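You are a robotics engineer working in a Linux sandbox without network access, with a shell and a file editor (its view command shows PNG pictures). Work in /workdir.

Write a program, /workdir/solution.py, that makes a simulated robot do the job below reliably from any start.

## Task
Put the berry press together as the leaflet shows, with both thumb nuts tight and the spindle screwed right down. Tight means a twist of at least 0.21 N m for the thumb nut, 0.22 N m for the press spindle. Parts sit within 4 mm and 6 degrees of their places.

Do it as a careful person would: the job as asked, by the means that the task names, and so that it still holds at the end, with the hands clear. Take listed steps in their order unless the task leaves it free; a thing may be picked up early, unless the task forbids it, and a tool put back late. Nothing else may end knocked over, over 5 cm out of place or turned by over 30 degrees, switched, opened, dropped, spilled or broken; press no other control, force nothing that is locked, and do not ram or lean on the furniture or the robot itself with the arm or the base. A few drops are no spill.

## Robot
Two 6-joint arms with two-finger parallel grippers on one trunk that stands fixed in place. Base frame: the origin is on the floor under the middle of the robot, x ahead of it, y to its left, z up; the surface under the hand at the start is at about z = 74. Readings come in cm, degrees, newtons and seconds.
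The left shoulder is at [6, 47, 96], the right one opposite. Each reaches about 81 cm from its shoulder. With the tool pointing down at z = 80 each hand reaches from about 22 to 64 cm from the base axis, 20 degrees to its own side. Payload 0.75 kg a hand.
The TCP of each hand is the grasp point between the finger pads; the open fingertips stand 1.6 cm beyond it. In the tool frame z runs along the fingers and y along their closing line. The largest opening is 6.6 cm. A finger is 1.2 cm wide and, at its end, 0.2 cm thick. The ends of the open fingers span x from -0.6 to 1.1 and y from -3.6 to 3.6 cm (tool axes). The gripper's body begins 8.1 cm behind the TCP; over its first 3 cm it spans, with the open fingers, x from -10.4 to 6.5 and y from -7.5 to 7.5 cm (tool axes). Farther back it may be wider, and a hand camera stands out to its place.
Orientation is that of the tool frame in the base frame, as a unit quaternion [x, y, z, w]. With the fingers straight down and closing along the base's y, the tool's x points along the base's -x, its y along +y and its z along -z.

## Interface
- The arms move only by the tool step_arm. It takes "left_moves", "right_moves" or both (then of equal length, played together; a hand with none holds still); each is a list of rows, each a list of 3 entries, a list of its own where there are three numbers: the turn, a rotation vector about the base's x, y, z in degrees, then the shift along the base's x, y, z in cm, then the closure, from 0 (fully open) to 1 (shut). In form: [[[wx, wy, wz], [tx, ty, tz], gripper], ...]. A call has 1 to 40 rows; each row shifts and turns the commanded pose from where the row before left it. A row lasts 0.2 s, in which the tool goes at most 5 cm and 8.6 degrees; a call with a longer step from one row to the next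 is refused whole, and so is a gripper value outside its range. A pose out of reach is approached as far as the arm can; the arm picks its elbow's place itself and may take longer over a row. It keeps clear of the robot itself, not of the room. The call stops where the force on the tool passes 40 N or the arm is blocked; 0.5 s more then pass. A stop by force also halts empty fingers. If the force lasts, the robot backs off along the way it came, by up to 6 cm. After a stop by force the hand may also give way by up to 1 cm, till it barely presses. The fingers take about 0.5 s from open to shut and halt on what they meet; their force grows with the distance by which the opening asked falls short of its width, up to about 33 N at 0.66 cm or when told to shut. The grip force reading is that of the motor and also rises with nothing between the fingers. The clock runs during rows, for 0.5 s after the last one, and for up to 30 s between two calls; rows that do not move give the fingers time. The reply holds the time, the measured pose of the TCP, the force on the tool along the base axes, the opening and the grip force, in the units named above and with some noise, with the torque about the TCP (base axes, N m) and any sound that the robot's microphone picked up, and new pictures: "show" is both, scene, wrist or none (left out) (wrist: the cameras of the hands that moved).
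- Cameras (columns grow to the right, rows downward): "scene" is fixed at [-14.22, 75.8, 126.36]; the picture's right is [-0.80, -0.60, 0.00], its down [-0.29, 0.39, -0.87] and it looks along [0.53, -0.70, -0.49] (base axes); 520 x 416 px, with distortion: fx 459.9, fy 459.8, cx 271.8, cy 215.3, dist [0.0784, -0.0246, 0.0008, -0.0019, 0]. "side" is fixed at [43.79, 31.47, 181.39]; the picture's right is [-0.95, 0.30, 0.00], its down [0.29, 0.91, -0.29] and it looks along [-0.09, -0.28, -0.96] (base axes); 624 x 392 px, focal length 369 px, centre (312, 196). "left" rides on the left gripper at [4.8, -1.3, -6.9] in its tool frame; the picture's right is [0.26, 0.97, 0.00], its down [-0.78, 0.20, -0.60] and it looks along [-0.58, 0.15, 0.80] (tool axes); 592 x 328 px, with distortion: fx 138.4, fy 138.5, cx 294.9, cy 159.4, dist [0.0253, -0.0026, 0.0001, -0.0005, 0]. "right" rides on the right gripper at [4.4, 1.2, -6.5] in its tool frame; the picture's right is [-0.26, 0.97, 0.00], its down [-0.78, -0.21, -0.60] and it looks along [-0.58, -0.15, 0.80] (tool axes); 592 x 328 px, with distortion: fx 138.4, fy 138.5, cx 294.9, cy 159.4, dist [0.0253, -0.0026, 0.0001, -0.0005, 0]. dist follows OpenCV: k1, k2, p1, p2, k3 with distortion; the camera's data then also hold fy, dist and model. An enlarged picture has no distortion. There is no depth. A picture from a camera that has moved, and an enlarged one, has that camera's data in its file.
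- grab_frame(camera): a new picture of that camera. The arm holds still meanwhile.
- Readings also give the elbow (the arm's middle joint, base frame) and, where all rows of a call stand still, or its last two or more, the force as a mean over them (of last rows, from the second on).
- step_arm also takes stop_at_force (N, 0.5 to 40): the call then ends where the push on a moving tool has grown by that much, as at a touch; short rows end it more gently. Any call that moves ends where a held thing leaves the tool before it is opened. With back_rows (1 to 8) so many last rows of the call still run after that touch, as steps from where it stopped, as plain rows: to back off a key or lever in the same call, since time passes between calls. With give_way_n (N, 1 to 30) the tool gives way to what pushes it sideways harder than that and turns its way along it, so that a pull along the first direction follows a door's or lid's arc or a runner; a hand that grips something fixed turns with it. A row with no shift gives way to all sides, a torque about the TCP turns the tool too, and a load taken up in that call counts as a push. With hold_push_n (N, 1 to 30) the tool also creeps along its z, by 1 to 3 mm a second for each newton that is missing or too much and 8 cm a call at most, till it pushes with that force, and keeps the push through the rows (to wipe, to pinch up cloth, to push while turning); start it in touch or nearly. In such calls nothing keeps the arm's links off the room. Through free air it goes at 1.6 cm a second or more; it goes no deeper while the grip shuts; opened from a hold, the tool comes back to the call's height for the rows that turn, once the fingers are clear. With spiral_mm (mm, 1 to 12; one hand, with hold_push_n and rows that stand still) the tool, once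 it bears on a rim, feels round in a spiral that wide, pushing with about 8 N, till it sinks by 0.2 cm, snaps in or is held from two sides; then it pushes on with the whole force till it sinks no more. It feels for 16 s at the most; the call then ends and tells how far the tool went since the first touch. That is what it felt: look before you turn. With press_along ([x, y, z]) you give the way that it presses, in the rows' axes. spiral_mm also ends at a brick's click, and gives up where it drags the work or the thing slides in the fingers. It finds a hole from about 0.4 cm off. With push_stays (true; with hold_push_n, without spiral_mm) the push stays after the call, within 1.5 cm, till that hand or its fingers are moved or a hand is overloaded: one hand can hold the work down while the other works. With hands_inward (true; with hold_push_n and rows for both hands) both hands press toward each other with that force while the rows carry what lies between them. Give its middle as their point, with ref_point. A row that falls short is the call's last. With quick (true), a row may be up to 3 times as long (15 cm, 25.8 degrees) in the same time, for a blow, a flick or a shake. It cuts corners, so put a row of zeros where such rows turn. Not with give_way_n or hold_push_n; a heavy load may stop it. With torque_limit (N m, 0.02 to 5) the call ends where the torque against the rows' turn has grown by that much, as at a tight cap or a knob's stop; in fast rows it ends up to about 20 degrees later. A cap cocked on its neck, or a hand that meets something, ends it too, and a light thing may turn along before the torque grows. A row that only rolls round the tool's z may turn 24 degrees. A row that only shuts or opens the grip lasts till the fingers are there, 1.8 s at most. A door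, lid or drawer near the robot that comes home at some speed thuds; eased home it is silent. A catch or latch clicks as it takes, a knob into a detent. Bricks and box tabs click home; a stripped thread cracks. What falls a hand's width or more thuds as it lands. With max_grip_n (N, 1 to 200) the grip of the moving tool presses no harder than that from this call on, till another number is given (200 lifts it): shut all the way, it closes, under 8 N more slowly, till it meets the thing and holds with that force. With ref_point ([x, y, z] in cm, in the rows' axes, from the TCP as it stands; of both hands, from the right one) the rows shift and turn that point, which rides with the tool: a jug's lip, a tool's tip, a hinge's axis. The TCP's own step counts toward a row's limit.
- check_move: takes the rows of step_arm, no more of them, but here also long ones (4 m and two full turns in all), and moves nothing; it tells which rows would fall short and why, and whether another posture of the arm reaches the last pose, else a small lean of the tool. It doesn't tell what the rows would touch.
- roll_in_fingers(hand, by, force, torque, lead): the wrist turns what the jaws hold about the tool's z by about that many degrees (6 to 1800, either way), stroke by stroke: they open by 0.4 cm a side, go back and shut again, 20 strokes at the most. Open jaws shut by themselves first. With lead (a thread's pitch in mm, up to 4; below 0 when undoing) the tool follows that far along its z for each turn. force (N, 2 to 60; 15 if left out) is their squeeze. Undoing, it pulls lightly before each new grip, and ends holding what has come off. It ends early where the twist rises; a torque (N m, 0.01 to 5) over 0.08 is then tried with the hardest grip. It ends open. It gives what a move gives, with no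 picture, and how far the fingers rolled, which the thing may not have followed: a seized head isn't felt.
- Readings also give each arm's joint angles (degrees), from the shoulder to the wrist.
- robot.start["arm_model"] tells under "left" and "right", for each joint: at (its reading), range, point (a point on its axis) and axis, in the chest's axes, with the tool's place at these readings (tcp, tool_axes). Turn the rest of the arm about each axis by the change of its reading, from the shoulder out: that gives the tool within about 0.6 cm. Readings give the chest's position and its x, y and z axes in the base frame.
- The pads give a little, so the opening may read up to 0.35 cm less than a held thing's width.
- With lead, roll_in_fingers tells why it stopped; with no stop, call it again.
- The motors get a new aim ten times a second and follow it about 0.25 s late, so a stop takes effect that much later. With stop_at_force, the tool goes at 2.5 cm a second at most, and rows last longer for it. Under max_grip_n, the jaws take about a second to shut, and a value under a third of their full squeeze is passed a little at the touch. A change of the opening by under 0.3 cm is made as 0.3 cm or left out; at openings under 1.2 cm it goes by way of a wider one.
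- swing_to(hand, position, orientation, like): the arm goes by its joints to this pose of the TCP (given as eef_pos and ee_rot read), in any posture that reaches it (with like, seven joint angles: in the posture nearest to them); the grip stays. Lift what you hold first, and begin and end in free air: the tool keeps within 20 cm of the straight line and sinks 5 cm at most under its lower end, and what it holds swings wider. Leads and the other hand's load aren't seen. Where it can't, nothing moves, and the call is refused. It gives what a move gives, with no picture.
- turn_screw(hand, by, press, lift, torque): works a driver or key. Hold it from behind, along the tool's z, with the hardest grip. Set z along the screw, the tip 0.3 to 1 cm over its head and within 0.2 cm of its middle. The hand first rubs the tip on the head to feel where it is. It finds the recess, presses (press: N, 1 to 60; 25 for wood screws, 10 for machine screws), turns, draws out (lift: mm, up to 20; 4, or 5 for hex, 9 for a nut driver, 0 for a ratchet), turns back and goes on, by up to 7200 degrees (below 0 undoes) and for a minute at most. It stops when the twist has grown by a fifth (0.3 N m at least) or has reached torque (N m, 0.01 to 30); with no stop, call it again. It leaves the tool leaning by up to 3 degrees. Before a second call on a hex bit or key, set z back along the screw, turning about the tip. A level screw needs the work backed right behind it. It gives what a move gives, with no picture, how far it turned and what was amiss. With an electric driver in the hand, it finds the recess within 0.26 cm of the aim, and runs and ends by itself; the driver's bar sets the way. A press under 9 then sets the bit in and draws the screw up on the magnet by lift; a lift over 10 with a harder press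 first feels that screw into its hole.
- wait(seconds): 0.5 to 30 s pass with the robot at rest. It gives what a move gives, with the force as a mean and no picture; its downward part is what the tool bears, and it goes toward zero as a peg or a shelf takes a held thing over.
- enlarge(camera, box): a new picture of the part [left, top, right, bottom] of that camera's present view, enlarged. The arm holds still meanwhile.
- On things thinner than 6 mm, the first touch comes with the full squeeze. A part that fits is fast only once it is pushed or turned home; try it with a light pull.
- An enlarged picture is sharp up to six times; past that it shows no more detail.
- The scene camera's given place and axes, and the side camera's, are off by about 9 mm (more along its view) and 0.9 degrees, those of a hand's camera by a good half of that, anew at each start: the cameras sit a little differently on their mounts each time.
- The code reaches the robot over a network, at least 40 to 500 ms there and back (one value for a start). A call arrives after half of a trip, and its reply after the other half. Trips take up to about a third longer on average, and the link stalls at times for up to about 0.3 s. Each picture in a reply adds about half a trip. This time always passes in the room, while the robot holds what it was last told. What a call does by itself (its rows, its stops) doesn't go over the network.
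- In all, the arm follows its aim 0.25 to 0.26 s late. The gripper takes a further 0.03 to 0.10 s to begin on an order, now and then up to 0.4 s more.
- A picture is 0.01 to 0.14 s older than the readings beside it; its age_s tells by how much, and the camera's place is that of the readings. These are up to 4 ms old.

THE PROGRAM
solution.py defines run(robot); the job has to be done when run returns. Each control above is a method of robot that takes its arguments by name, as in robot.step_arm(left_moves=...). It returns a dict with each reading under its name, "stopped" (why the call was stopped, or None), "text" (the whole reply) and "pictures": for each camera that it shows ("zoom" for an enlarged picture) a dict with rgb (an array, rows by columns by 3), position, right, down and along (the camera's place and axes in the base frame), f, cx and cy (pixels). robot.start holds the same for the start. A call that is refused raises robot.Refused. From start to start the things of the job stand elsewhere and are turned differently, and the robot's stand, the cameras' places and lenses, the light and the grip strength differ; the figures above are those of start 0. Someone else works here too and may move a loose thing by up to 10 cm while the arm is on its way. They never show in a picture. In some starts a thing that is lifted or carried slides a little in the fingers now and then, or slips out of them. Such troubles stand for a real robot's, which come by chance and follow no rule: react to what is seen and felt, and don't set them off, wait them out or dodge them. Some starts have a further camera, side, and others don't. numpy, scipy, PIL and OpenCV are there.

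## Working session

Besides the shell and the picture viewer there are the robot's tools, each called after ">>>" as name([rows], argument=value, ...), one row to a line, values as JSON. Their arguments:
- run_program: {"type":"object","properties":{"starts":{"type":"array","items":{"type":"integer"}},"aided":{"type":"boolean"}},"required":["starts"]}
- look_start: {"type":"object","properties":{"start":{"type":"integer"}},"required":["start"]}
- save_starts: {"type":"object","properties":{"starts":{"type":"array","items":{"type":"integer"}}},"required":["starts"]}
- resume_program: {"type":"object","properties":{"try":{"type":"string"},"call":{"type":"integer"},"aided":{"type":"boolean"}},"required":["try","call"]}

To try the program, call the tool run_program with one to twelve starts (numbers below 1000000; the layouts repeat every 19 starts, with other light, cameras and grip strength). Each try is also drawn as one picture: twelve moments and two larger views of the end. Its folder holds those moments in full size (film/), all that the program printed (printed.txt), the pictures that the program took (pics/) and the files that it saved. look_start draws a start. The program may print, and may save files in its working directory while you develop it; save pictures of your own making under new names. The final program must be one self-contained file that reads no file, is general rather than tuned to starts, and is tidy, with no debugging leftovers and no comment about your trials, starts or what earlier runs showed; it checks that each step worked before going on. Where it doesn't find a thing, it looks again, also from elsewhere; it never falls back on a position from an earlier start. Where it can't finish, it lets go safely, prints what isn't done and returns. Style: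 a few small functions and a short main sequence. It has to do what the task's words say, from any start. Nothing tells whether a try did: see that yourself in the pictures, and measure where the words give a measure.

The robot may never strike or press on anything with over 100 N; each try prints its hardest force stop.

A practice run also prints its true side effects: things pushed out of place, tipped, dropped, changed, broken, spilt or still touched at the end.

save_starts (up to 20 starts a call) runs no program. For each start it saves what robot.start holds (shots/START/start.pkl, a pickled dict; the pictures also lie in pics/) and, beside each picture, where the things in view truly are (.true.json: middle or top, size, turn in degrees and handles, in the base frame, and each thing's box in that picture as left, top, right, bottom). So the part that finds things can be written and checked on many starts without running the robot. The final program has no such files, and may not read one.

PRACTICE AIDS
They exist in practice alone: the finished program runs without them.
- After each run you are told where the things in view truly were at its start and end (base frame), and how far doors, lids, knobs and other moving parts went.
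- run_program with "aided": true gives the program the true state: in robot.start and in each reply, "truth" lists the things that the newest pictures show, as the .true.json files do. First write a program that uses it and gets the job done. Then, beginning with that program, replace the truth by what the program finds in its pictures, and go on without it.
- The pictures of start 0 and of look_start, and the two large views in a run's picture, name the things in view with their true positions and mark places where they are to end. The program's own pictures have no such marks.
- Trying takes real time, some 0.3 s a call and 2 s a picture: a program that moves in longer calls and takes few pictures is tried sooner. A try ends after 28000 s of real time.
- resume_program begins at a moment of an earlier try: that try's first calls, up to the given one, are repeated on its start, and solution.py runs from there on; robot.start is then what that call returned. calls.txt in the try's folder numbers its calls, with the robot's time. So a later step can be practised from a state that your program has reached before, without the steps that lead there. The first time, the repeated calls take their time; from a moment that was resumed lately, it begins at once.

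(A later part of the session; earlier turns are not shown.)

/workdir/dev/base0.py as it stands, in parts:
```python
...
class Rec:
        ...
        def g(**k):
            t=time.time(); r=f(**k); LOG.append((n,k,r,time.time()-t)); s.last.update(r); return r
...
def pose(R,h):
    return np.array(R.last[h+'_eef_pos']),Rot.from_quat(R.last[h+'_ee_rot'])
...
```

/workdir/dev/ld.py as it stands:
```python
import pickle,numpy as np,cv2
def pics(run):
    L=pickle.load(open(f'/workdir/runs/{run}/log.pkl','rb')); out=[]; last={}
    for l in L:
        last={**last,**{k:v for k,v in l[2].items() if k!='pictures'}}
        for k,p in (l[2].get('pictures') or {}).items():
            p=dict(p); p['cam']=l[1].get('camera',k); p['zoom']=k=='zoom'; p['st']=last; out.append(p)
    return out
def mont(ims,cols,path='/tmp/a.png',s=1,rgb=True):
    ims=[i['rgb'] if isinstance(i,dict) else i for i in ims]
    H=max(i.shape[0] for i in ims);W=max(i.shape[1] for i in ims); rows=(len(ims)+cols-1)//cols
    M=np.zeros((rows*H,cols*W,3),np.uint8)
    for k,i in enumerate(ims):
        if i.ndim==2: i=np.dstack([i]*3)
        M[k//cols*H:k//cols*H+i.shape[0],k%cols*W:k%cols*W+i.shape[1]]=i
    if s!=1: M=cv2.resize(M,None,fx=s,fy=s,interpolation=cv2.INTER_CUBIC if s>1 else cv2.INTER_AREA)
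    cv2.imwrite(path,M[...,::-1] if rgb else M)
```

View /tmp/a.png

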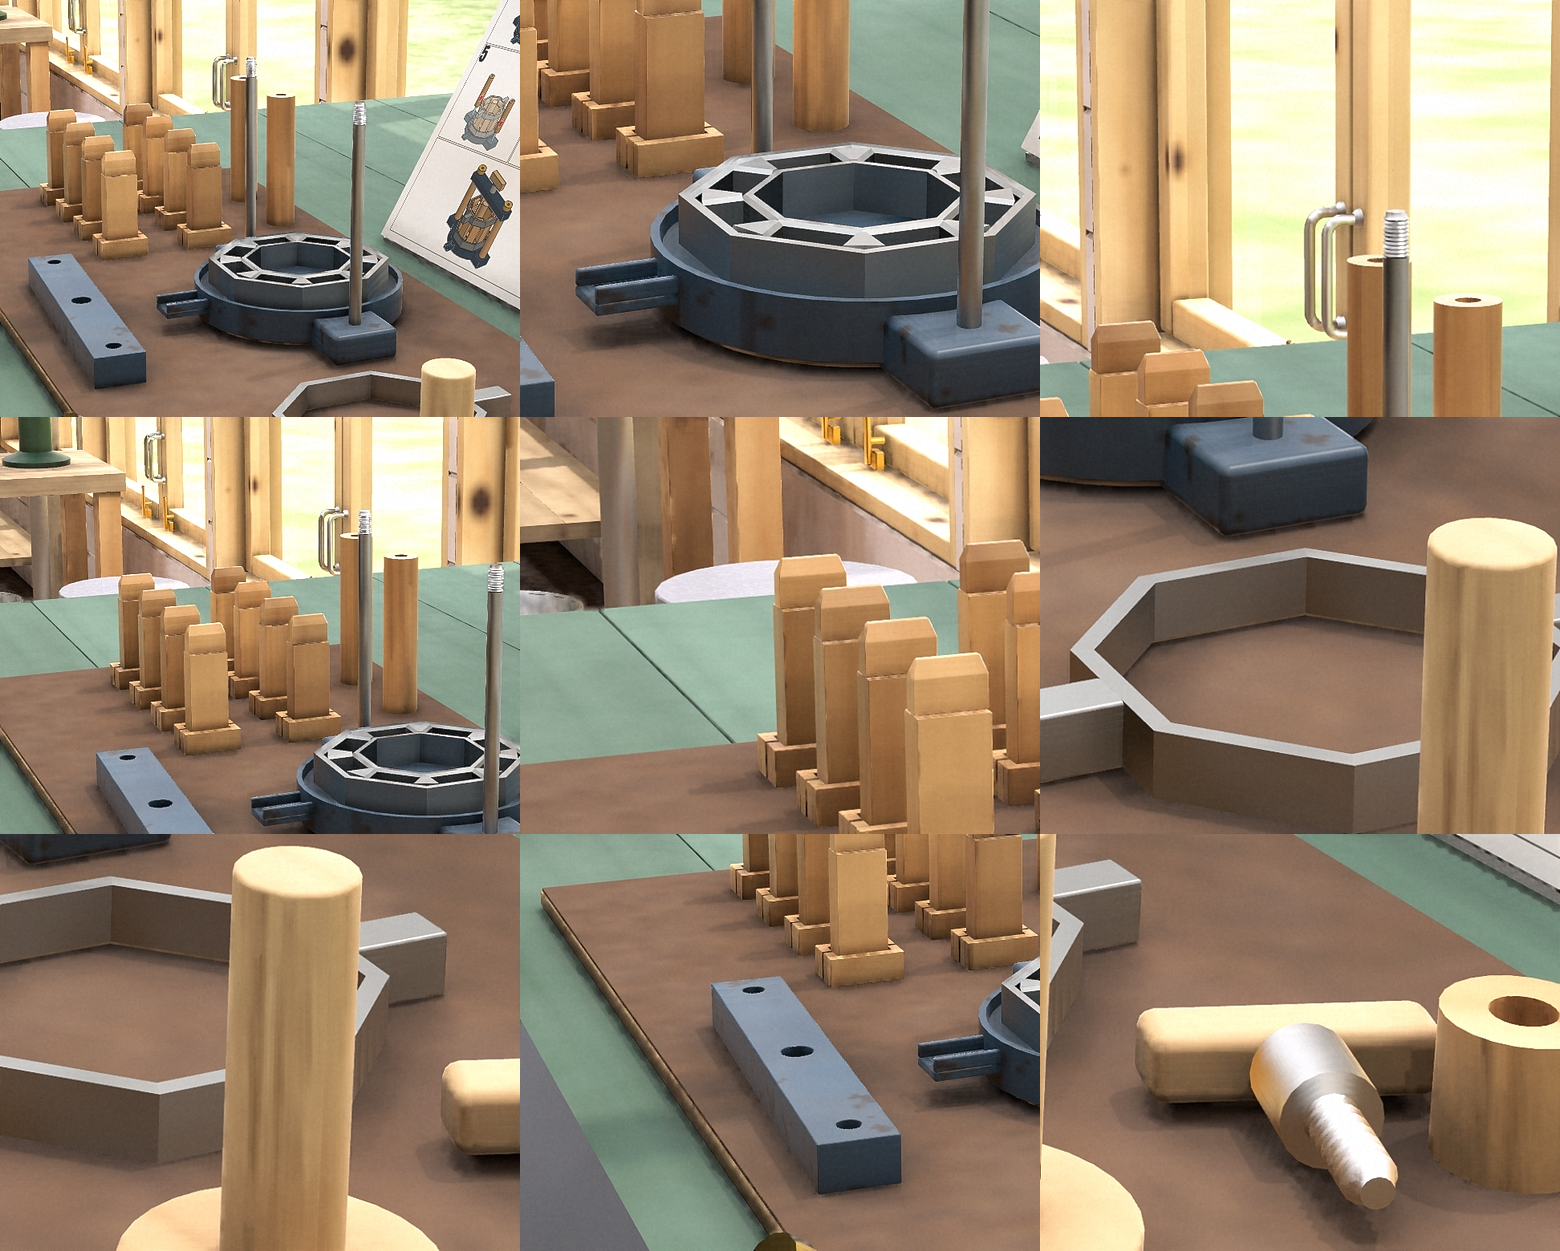

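View /tmp/b.png

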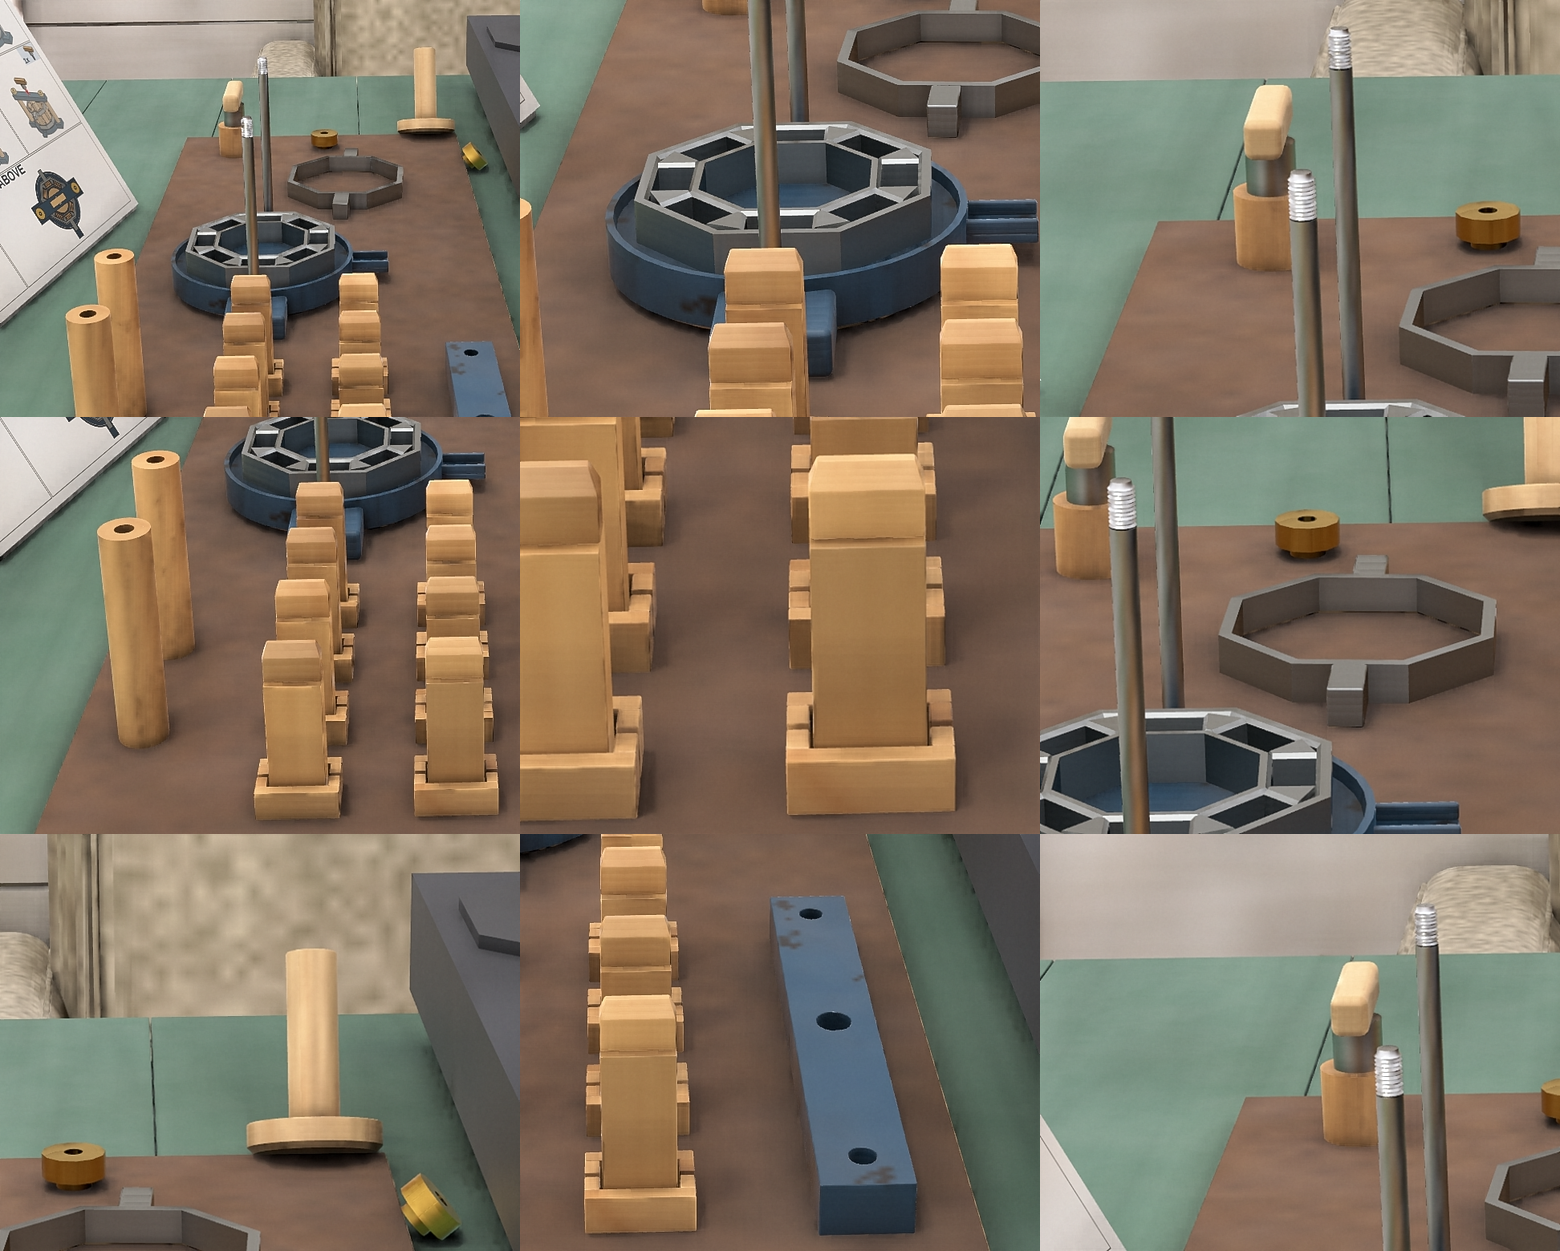

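```bash
cd /workdir
cat > dev/vis.py <<'E'
import numpy as np, cv2
from scipy.spatial.transform import Rotation as Rot

# ---------------------------------------------------------------- poses (4x4, cm, degrees)
def shift(x=0., y=0., z=0.):
    T = np.eye(4); T[:3, 3] = x, y, z
    return T
def spin(vector):
    T = np.eye(4); T[:3, :3] = cv2.Rodrigues(np.radians(np.asarray(vector, float)))[0]
    return T
def rx(a): return spin([a, 0, 0])
def ry(a): return spin([0, a, 0])
def rz(a): return spin([0, 0, a])
def inv(T):
    U = np.eye(4); U[:3, :3] = T[:3, :3].T; U[:3, 3] = -T[:3, :3].T @ T[:3, 3]
    return U
def carry(T, points): return np.asarray(points, float) @ T[:3, :3].T + T[:3, 3]
def turn_of(T): return np.degrees(Rot.from_matrix(T[:3, :3]).as_rotvec())
def gap(A, B):
    """Shift and turn (world axes) that take pose A to pose B."""
    return np.r_[B[:3, 3] - A[:3, 3], turn_of(B @ inv(A))]
def nudge(T, step):
    U = spin(step[3:]) @ T; U[:3, 3] = T[:3, 3] + step[:3]
    return U
def unit(v): return v / (np.linalg.norm(v, axis=-1, keepdims=True) + 1e-12)

COLOUR = dict(wood=(205,160,105), board=(135,100,82), table=(110,150,125), blue=(80,105,135), steel=(190,192,195),
              iron=(140,140,142), brass=(215,175,60), dark=(35,35,37), hole=(40,28,20), rod=(115,105,100))

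class Solid:
    """A convex body spanned over a stack of rings of points."""
    def __init__(self, stuff, rings, smooth=False):
        rings = np.asarray(rings, float)
        self.stuff, self.points = stuff, rings.reshape(-1, 3)
        self.centre = self.points.mean(0)
        self.radius = np.linalg.norm(self.points - self.centre, axis=1).max()
        after = np.roll(rings, -1, 1)
        sides = np.cross(after[1:] - rings[:-1], rings[1:] - after[:-1])
        caps = np.cross(rings[[0, -1]], after[[0, -1]]).sum(1)
        normals = unit(np.vstack([sides.reshape(-1, 3), caps]))
        on = np.vstack([rings[:-1].reshape(-1, 3), rings[[0, -1], 0]])
        normals *= np.sign(((on - self.centre) * normals).sum(1))[:, None]
        self.normals, self.offsets = normals, (normals * on).sum(1)
        m, n = rings.shape[:2]
        face = np.arange((m - 1) * n).reshape(m - 1, n)
        below = np.vstack([np.full(n, face.size), face]); above = np.vstack([face, np.full(n, face.size + 1)])
        self.a = np.vstack([self.points, rings[:-1].reshape(-1, 3)])
        self.b = np.vstack([after.reshape(-1, 3), rings[1:].reshape(-1, 3)])
        self.faces = np.c_[np.r_[below.ravel(), face.ravel()], np.r_[above.ravel(), np.roll(face, 1, 1).ravel()]]
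        self.crease = np.r_[np.ones(m * n, bool), np.full(face.size, not smooth)]

def block(stuff, levels, at=np.eye(4)):
    """levels: (half x, half y, z) from the bottom up."""
    return Solid(stuff, carry(at, [[(x, y, z), (-x, y, z), (-x, -y, z), (x, -y, z)] for x, y, z in levels]))
def box(stuff, xs, ys, zs, at=np.eye(4)):
    return block(stuff, [(np.ptp(xs) / 2, np.ptp(ys) / 2, z) for z in zs], at @ shift(np.mean(xs), np.mean(ys)))
def lathe(stuff, levels, at=np.eye(4), n=24):
    a = np.linspace(0, 2 * np.pi, n, endpoint=False); k = 2 / (1 + np.cos(np.pi / n))
    return Solid(stuff, carry(at, [np.c_[k * r * np.cos(a), k * r * np.sin(a), np.full(n, z)] for r, z in levels]), True)
def ring(stuff, profile, n=8):
    """A ring of n straight walls with this (apothem, z) cross-section."""
    t = np.tan(np.pi / n)
    return [Solid(stuff, carry(rz(360 * k / n), [[(r, s * t * r, z) for r, z in profile] for s in (-1, 1)])) for k in range(n)]

class Model:
    def __init__(self, solids):
        self.solids = solids
        self.a, self.b, self.crease = (np.concatenate([getattr(s, k) for s in solids]) for k in ('a', 'b', 'crease'))
        self.normals = np.concatenate([s.normals[s.faces] for s in solids])
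        self.centres = np.array([s.centre for s in solids]); self.radii = np.array([s.radius for s in solids])
        self.points = np.concatenate([s.points for s in solids])

def cast(scene, eye, rays):
    """Depth, colour and index in the scene of what each ray from the eye meets first."""
    depth = np.full(len(rays), 1e3); colour = np.zeros((len(rays), 3)); which = np.full(len(rays), -1)
    for index, (model, T) in enumerate(scene):
        o, d = carry(inv(T), eye), rays @ T[:3, :3]
        to = model.centres - o
        near = (to * to).sum(1) - (d @ to.T) ** 2 < model.radii ** 2
        for k in np.flatnonzero(near.any(0)):
            solid, i = model.solids[k], np.flatnonzero(near[:, k])
            rate = d[i] @ solid.normals.T
            t = (solid.offsets - solid.normals @ o) / np.where(rate == 0, 1e-9, rate)
            entry = np.where(rate < 0, t, -1e9); face = entry.argmax(1); enter = entry.max(1)
            hit = (enter < np.where(rate >= 0, t, 1e9).min(1)) & (enter > 0) & (enter < depth[i] - 1e-4)
            i = i[hit]; depth[i] = enter[hit]; which[i] = index
            up = solid.normals[face[hit]] @ T[2, :3]
            colour[i] = np.outer(0.7 + 0.3 * up, COLOUR[solid.stuff])
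    return depth, colour, which

class View:
    """A picture without distortion; `read` is the camera's pose as given, `pose` as believed."""
    def __init__(self, pic):
        self.f = np.array([pic['f'], pic.get('fy', pic['f'])]); self.c = np.array([pic['cx'], pic['cy']]) - 0.5
        rgb = np.ascontiguousarray(pic['rgb']); self.size = np.array(rgb.shape[1::-1])
        if pic.get('dist') is not None:
            K = np.array([[self.f[0], 0, self.c[0]], [0, self.f[1], self.c[1]], [0, 0, 1]])
            maps = cv2.initUndistortRectifyMap(K, np.array(pic['dist'], float), None, K, tuple(self.size), cv2.CV_32FC1)
            rgb = cv2.remap(rgb, *maps, cv2.INTER_CUBIC, borderMode=cv2.BORDER_REPLICATE)
        self.rgb = rgb
        self.soft = cv2.GaussianBlur(rgb.astype(np.float32), (0, 0), 0.8)
        self.read = np.eye(4); self.read[:3, 3] = pic['position']
        self.read[:3, :3] = Rot.from_matrix(np.c_[pic['right'], pic['down'], pic['along']]).as_matrix()
        self.pose = self.read.copy()
    def project(self, points):
        p = carry(inv(self.pose), points)
        return p[..., :2] / np.maximum(p[..., 2:], 0.05) * self.f + self.c
    def rays(self, pixels):
        pixels = np.asarray(pixels, float)
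        return unit(np.c_[(pixels - self.c) / self.f, np.ones(len(pixels))]) @ self.pose[:3, :3].T
    def inside(self, pixels, margin=3):
        return ((pixels > margin) & (pixels < self.size - 1 - margin)).all(-1)
    def colours(self, pixels):
        flat = pixels.reshape(len(pixels), -1, 2).astype(np.float32)
        return cv2.remap(self.soft, flat, None, cv2.INTER_LINEAR, borderMode=cv2.BORDER_REPLICATE).reshape(pixels.shape[:-1] + (3,))

def outline(view, scene, wanted, spacing=5):
    """Points on the visible edges of the wanted things: thing, edge, fraction, point, direction, colour step."""
    eye = view.pose[:3, 3]; found = []
    for index in wanted:
        model, T = scene[index]
        front = np.einsum('efk,ek->ef', model.normals, carry(inv(T), eye) - model.a) > 0
        edge = np.flatnonzero(np.where(model.crease, front.any(1), front[:, 0] != front[:, 1]))
        a, b = carry(T, model.a[edge]), carry(T, model.b[edge])
        reach = np.maximum((((a + b) / 2 - eye) @ view.pose[:3, 2]), 4)
        length = np.minimum(np.linalg.norm(view.project(a) - view.project(b), axis=1), 2 * np.linalg.norm(a - b, axis=1) * view.f[0] / reach)
        total = np.r_[0, np.cumsum(length)]
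        marks = np.arange(spacing / 2, total[-1], spacing)
        k = np.searchsorted(total, marks) - 1
        part = (marks - total[k]) / length[k]
        found.append((np.full(len(k), index), edge[k], part, a[k] + part[:, None] * (b - a)[k], unit(b - a)[k]))
    thing, edge, part, point, along = (np.concatenate(x) for x in zip(*found))
    pixel = view.project(point)
    keep = view.inside(pixel) & ((point - eye) @ view.pose[:3, 2] > 1)
    thing, edge, part, point, along, pixel = (x[keep] for x in (thing, edge, part, point, along, pixel))
    across = unit(view.project(point + 0.01 * along) - pixel)[:, ::-1] * [1, -1]
    side = lambda s: view.rays(pixel + s * across)
    depth, colour, which = (x.reshape(4, len(pixel), *x.shape[1:]) for x in cast(scene, eye, np.vstack([side(s) for s in (-.05, .05, -1.2, 1.2)])))
    seen = np.abs(depth[:2].min(0) - np.linalg.norm(point - eye, axis=1)) < 0.15
    step, wide = colour[1] - colour[0], colour[3] - colour[2]
    keep = seen & (which >= 0).all(0) & (np.linalg.norm(step, axis=1) > 18) & (np.linalg.norm(step - wide, axis=1) < 0.6 * np.linalg.norm(step, axis=1))
    return [x[keep] for x in (thing, edge, part, point, along, step)]

def profiles(view, point, along, step, reach):
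    """Pixel, normal and the strength of the expected colour step at -reach..reach pixels across each edge point."""
    pixel = view.project(point)
    tangent = unit(view.project(point + 0.01 * along) - pixel); across = tangent[:, ::-1] * [1, -1]
    t = np.arange(-reach - 1, reach + 2)
    grid = pixel[:, None, None] + t[None, :, None, None] * across[:, None, None] + np.array([-1.3, 0, 1.3])[None, None, :, None] * tangent[:, None, None]
    colour = view.colours(grid).mean(2)
    change = (colour[:, 2:] - colour[:, :-2]) / (colour[:, 2:] + colour[:, :-2] + 60).mean(2, keepdims=True) * 2
    return pixel, across, np.einsum('ntc,nc->nt', change, unit(step)), np.einsum('ntc,nc->nt', colour[:, 2:] - colour[:, :-2], unit(step))

def match(view, point, along, step, reach):
    """For each edge point: the pixel of the matching edge in the picture, the edge's normal, and a weight."""
    pixel, across, strength, raw = profiles(view, point, along, step, reach + 1)
    t = np.arange(-reach, reach + 1)
    peak = (raw[:, 1:-1] >= raw[:, :-2]) & (raw[:, 1:-1] > raw[:, 2:])
    worth = np.minimum(strength[:, 1:-1], 0.5) * peak
    k = (worth * np.exp(-0.5 * (t / (0.7 * reach)) ** 2)).argmax(1); i = np.arange(len(k))
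    lo, mid, hi = raw[i, k], raw[i, k + 1], raw[i, k + 2]
    offset = t[k] + np.clip(0.5 * (lo - hi) / np.minimum(lo - 2 * mid + hi, -1e-6), -0.5, 0.5)
    return pixel + offset[:, None] * across, across, np.clip((worth[i, k] - 0.05) / 0.2, 0, 1)

def draw(view, scene, wanted=None, scale=2, spacing=2):
    im = cv2.resize(view.rgb, None, fx=scale, fy=scale, interpolation=cv2.INTER_CUBIC)
    o = outline(view, scene, range(len(scene)) if wanted is None else wanted, spacing)
    for u, v in (view.project(o[3]) + 0.5) * scale - 0.5:
        im[int(round(v)), int(round(u))] = (255, 0, 255)
        if scale > 1.4: im[int(round(v)), int(round(u))+1] = (255, 0, 255)
    return im
E
cat > dev/geo.py <<'E'
from vis import *
G=dict(tr=7.2,tz=1.4,tt=2.2,tw=0.3, o1=5.5,o0=5.1,oc=0.15,rz=3.2,i1=3.5,i0=3.2,pw=1.3, ry=8.6,rr=0.4,rt=16.3,rth=1.5,bx=2.0,by=10.6,bz=2.0,
 spx=10.2,spw=1.0,spz=2.2,spb=1.2,
 bx0=-17,bx1=14,by0=-39,by1=39, sx=-5.5,sy=17,px=9.5,py=20,hx=7,hy=-33,hr=1.6,hz=3.0,hh=0.7,
 kx=1.2,ky=1.75,kz=1.4, st=0.7,sw=1.25,sh=6.6,nt=0.5,nw=1.2,cz=7.6,ct=0.25,cw=0.95,pr=0.5)
def models(g):
    globals().update({'_'+k:v for k,v in g.items()})
    base=[lathe('blue',[(_tr-0.02,0),(_tr-0.02,_tz)],n=32)]+ring('blue',[(_tr-_tw,0),(_tr,0),(_tr,_tt),(_tr-_tw,_tt)],32)
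    base+=ring('steel',[(_o0,_tz),(_o1,_tz),(_o1,_rz),(_o0+_oc,_rz),(_o0,_rz-_oc*1.7)])+ring('steel',[(_i0,_tz),(_i1,_tz),(_i1,_rz-_oc*1.7),(_i1-_oc,_rz),(_i0,_rz)])
    c,s=np.cos(np.pi/8),np.sin(np.pi/8)
    for k in range(8):
        def tri(w,z):
            r=(_o0+0.0); tip=w/s
            return [(tip,0,z),(r*c+w*s,-(r*s-w*c),z),(r*c+w*s,r*s-w*c,z)]
        base.append(Solid('steel',carry(rz(22.5+45*k),[tri(_pw,_tz),tri(_pw,_rz-_oc*1.7),tri(_pw+_oc,_rz)])))
    for s in (-1,1):
        base+=[box('blue',(-_bx,_bx),(s*6.8,s*_by),(0,_bz)),lathe('rod',[(_rr,_bz),(_rr,_rt-_rth)],shift(0,s*_ry),16),lathe('steel',[(_rr,_rt-_rth),(_rr,_rt-0.3),(0.28,_rt)],shift(0,s*_ry),16)]
    base+=[box('blue',(-_spx,-7.1),(-_spw,_spw),(_spb,_spz))]
    board=[box('table',(-60,60),(-80,80),(-3,-1.2)),box('board',(_bx0,_bx1),(_by0,_by1),(-1.2,0)),lathe('wood',[(_hr,0),(_hr,_hz)],shift(_hx,_hy)),lathe('hole',[(_hh,_hz-0.1),(_hh,_hz+0.005)],shift(_hx,_hy))]
    for i in range(2):
        for j in range(4):
            at=shift(_sx+7*i,_sy+5.5*j)@rz(-90)
            board+=[box('wood',(-_kx,_kx),(-_ky,_ky),(0,_kz),at),block('wood',[(_st,_sw,0),(_st,_sw,_sh)],at),block('wood',[(_nt,_nw,_sh),(_nt,_nw,_cz),(_ct,_cw,8.2)],at)]
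        at=shift(_px,_py+8*i)
        board+=[lathe('wood',[(1.2,0),(1.2,11)],at),lathe('hole',[(_pr,10.9),(_pr,11.005)],at)]
    return Model(base),Model(board)
E
cat > dev/t1.py <<'E'
from ld import *; from geo import *
import time
P=pics('004_start1'); O=shift(43,2,75.2)
base,board=models(G); sc=[(base,O),(board,O)]
t=time.time()
mont([draw(View(P[i]),sc,scale=1.5) for i in (5,16,27,26)],2); print(time.time()-t)
E
cd dev; python3 t1.py
```

```text
0.3399312496185303
```

View /tmp/a.png

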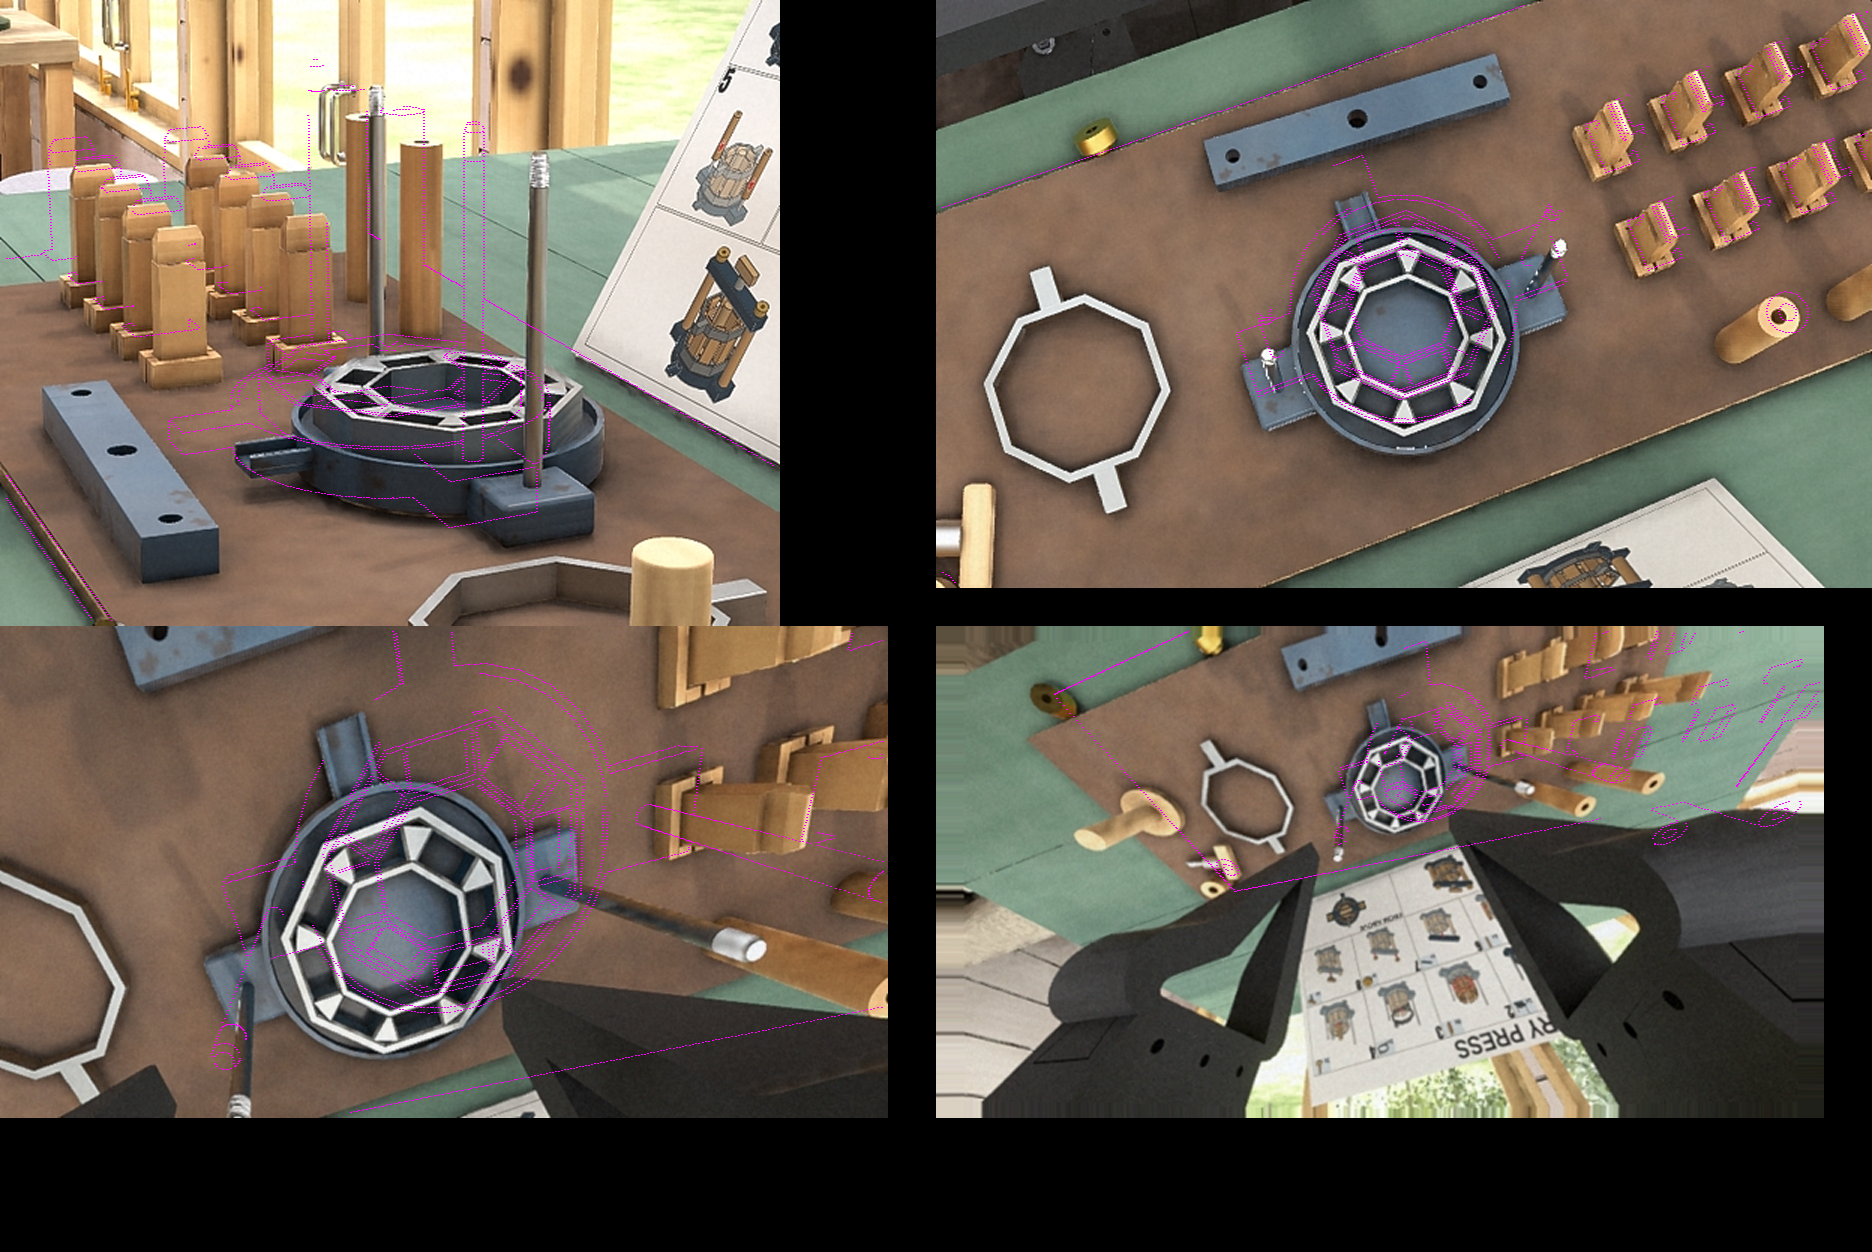

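```bash
cd /workdir/dev; cat >> vis.py <<'E'

def edge_map(view, tint, angle, slack):
    """Shrunken map of how strong a step of this tint and direction is within `slack` pixels."""
    key = (tint, angle, slack)
    if key not in view.maps:
        if (tint, slack) not in view.maps:
            scale = min(1., 2. / slack)
            small = cv2.resize(view.soft, None, fx=scale, fy=scale, interpolation=cv2.INTER_AREA)
            tinted, level = small @ unit(np.array(tint, np.float32)), 4 * small.mean(2) + 120
            view.maps[tint, slack] = [cv2.Sobel(tinted, -1, *d) / level for d in ((1, 0), (0, 1))]
        gx, gy = view.maps[tint, slack]
        c, s = float(np.cos(angle * np.pi / 8)), float(np.sin(angle * np.pi / 8))
        strength = np.clip((gx * c + gy * s - 1.2 * np.abs(gy * c - gx * s)) * (255 / 0.25), 0, 255).astype(np.uint8)
        spread = cv2.GaussianBlur(cv2.dilate(strength, np.ones((3, 3))), (3, 3), 0.7)
        view.maps[key] = np.pad(spread, 1)
    return view.maps[key]

def rate(view, edges, moves, slack):
    """How well the edges lie on the picture's after each of the moves (world transforms)."""
    point, along, step = edges[3:]
    if not len(point):
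        return np.zeros(len(moves))
    tangent = view.project(point + 0.01 * along) - view.project(point)
    angles = np.round(np.arctan2(-tangent[:, 0], tangent[:, 1]) * 8 / np.pi).astype(int) % 16
    tints = np.round(step / np.abs(step).max(1, keepdims=True)).astype(int)
    keys, key_of = np.unique(np.c_[tints, angles], axis=0, return_inverse=True)
    maps = np.array([edge_map(view, tuple(k[:3]), k[3], slack) for k in keys])
    scale = min(1., 2. / slack)
    K = np.diag([*view.f * scale, 1]); K[:2, 2] = (view.c + 0.5) * scale + 1
    cameras = (K @ (inv(view.pose) @ moves)[:, :3]).astype(np.float32)
    points = np.c_[point, np.ones(len(point))].T.astype(np.float32); scores = []
    for chunk in np.array_split(cameras, 1 + len(moves) * len(point) // 200000):
        p = chunk @ points; z = np.maximum(p[:, 2], 0.1)
        u, v = (np.clip(p[:, i] / z, 0, maps.shape[2 - i] - 1).astype(np.int32) for i in (0, 1))
        scores.append(maps[key_of.ravel(), v, u].mean(1) / 255)
    return np.concatenate(scores)

def grid(*axes):
    return np.stack(np.meshgrid(*axes, indexing='ij'), -1).reshape(-1, len(axes))
def span(half, step):
    n = int(np.ceil(half / step - 1e-9))
    return np.arange(-n, n + 1) * step
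def moves_about(T, steps):
    """World transforms that shift and turn by these steps, given in the axes of T and about its origin."""
    M = np.tile(np.eye(4), (len(steps), 1, 1))
    M[:, :3, :3] = Rot.from_rotvec(steps[:, 3:], degrees=True).as_matrix(); M[:, :3, 3] = steps[:, :3]
    return T @ M @ inv(T)

def rows_of(view, point, across, about):
    """Change of each edge point's pixel along its normal per step (cm, degrees) of the point about a centre."""
    p = carry(inv(view.pose), point); g = across * view.f / p[:, 2:]
    pull = np.c_[g, -(g * p[:, :2]).sum(1) / p[:, 2]] @ view.pose[:3, :3].T
    return np.c_[pull, np.radians(np.cross(point - about, pull))]

def robust(J, miss, weight, prior, off, width):
    """Step that best explains the misses, heeding a prior (information matrix) from which we are `off`."""
    step = np.zeros(J.shape[1])
    for scale in np.geomspace(width, max(0.7, width / 4), 5):
        w = weight / (1 + ((miss - J @ step) / scale) ** 2) ** 2 / 4
        H = J.T @ (w[:, None] * J)
        step = np.linalg.solve(H + prior, J.T @ (w * miss) - prior @ off)
    return step, H

def fit_camera(view, scene, wanted, reaches=(6, 3, 2), sigma=(1, 1, 1, 4, 4, 4), spacing=4):
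    first = view.pose.copy(); prior = np.diag(1 / np.square(sigma))
    for reach in reaches:
        *_, point, along, step = outline(view, scene, wanted, spacing)
        if len(point) < 10: return 0
        target, across, weight = match(view, point, along, step, reach)
        for _ in range(2):
            miss = ((target - view.project(point)) * across).sum(1)
            d, H = robust(-rows_of(view, point, across, view.pose[:3, 3]), miss, weight, prior, gap(first, view.pose), reach / 2)
            view.pose = nudge(view.pose, d)
    miss = ((target - view.project(point)) * across).sum(1)
    return np.mean(weight * (np.abs(miss) < 1))
E
sed -i 's/self.pose = self.read.copy()/self.pose = self.read.copy(); self.maps = {}/' vis.py
sed -i 's/bx0=-17,bx1=14,by0=-39,by1=39, sx=-5.5,sy=17,px=9.5,py=20,hx=7,hy=-33/bx0=-18.5,bx1=12.5,by0=-39,by1=39, sx=-7,sy=17,px=8,py=20,hx=5.5,hy=-33/' geo.py
cat > t1.py <<'E'
from ld import *; from geo import *
import time
np.set_printoptions(precision=2,suppress=True,linewidth=200)
base,board=models(G)
def coarse(v,sc,wanted,deg,slack,roll=0):
    e=outline(v,sc,wanted,7); st=np.degrees(slack/v.f[0])
    M=moves_about(v.pose,grid([0],[0],[-1,0,1] if roll else [0],span(deg,st),span(deg,st),span(roll,3)))
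    s=rate(v,e,M,slack); v.pose=inv(M[s.argmax()])@v.pose; return s.max()
out={}
for run,O in (('004_start1',shift(44.5,2,75.2)),('004_start8',shift(39.5,2,75.2)),('004_start14',shift(54.5,2,75.2))):
  P=pics(run); sc=[(base,O),(board,O)]; ims=[]
  for i in [5,6,8,16,17,19]+list(range(26,len(P))):
    v=View(P[i]); t=time.time(); wrist=P[i]['cam'] in('left','right')
    if wrist and P[i]['zoom']: v.pose=last.pose.copy(); s=0
    elif wrist: s=coarse(v,sc,[0,1],12,3,6)
    else: s=coarse(v,sc,[0,1],2.5,5)
    q=fit_camera(v,sc,[0,1],(8,6,4,3) if v.f[0]>200 else (4,3,2,2)); last=v
    if run=='004_start1' and not(wrist and P[i]['zoom']): print(i,P[i]['cam'],round(s,2),round(q,2),gap(v.read,v.pose),round(time.time()-t,2))
    out[run,i]=(v.pose,q)
    if i in(5,6,16,17,26,27): ims.append(draw(v,sc,scale=1.5))
  if run=='004_start1': mont(ims,2)
pickle.dump(out,open('/tmp/poses.pkl','wb'))
E
python3 t1.py
```

```text
5 scene 0.68 0.25 [-0.24  0.19  0.05  0.82  0.11  0.32] 0.26
6 scene 0.53 0.28 [ 1.17  2.44 -0.12 -0.17 -0.44  0.99] 0.3
8 scene 0.64 0.31 [-1.46 -0.02 -0.5   0.71 -1.29  0.1 ] 0.24
16 side 0.79 0.28 [-0.92 -0.81 -0.61  0.71 -0.03 -1.17] 0.14
17 side 0.75 0.28 [-1.09 -0.54 -1.3   0.71 -0.14 -0.45] 0.18
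19 side 0.76 0.25 [-1.18  0.39  1.18 -0.24 -0.21 -1.46] 0.12
26 right 0.42 0.24 [-0.76 -0.39  1.2   9.31  0.35 -1.93] 0.16
28 right 0.55 0.35 [-0.8  -0.25  0.68  4.35  4.53 -3.46] 0.16
30 right 0.54 0.28 [-0.11 -0.03  0.97  5.8   4.33 -4.42] 0.18
32 right 0.62 0.33 [-0.89 -0.44  1.23  6.    2.89 -3.55] 0.16
34 right 0.56 0.25 [-0.31 -0.56  0.79  4.9   4.5  -2.01] 0.16
36 right 0.62 0.36 [-0.73 -0.3   1.32  5.92  2.66 -2.94] 0.16
38 right 0.51 0.24 [-0.7   0.12  0.59  7.93  0.53 -2.96] 0.18
40 right 0.54 0.25 [-0.61  0.39  1.    5.4   2.28 -3.02] 0.18
42 right 0.55 0.22 [-0.79 -0.29  0.92  5.14  3.08 -2.43] 0.17
44 right 0.57 0.28 [-1.06 -0.51  0.6   4.73  3.88 -3.73] 0.15
46 right 0.65 0.41 [-1.06 -0.27  0.92  5.49  4.96 -3.93] 0.15
48 right 0.67 0.42 [-1.22 -0.27  0.98  5.77  4.47 -3.39] 0.16
50 right 0.52 0.19 [-0.54  0.28  0.82  4.8   3.43 -4.72] 0.17
52 right 0.66 0.34 [-0.36  0.77  0.57  4.79  3.12 -4.67] 0.14
54 left 0.55 0.31 [-0.69 -0.28 -0.04 -2.15  0.47  3.64] 0.17
56 left 0.54 0.32 [-0.72 -0.37  0.03 -2.1   0.23  3.58] 0.16
58 left 0.53 0.31 [-0.68 -0.33 -0.09 -2.14  0.19  4.01] 0.16
60 left 0.57 0.33 [-0.5  -0.52 -0.49 -1.36  0.89  3.65] 0.16
62 left 0.57 0.33 [-0.4  -0.64  0.08 -2.01  0.    3.53] 0.17
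64 left 0.62 0.31 [-0.39 -0.74  0.91 -3.29 -1.52  3.72] 0.17
66 left 0.56 0.27 [-0.18 -0.8  -1.6   0.45  1.84  3.84] 0.16
68 left 0.59 0.3 [-0.37 -0.46  0.11 -2.11  0.82  3.63] 0.17
70 left 0.53 0.37 [-0.74 -0.56  0.36 -2.47  0.08  3.71] 0.17
72 left 0.53 0.37 [-0.73 -0.44  0.33 -2.49  0.06  3.67] 0.18
74 left 0.65 0.35 [-1.05 -0.24 -0.08 -3.52  0.44  3.3 ] 0.17
76 left 0.55 0.32 [-0.82 -0.32  0.01 -2.66  0.5   3.51] 0.16
78 left 0.57 0.3 [-1.39 -0.27 -0.42 -2.98 -2.29  4.83] 0.15
80 left 0.54 0.32 [-0.41 -0.71 -0.12 -1.85  0.08  4.24] 0.15
```

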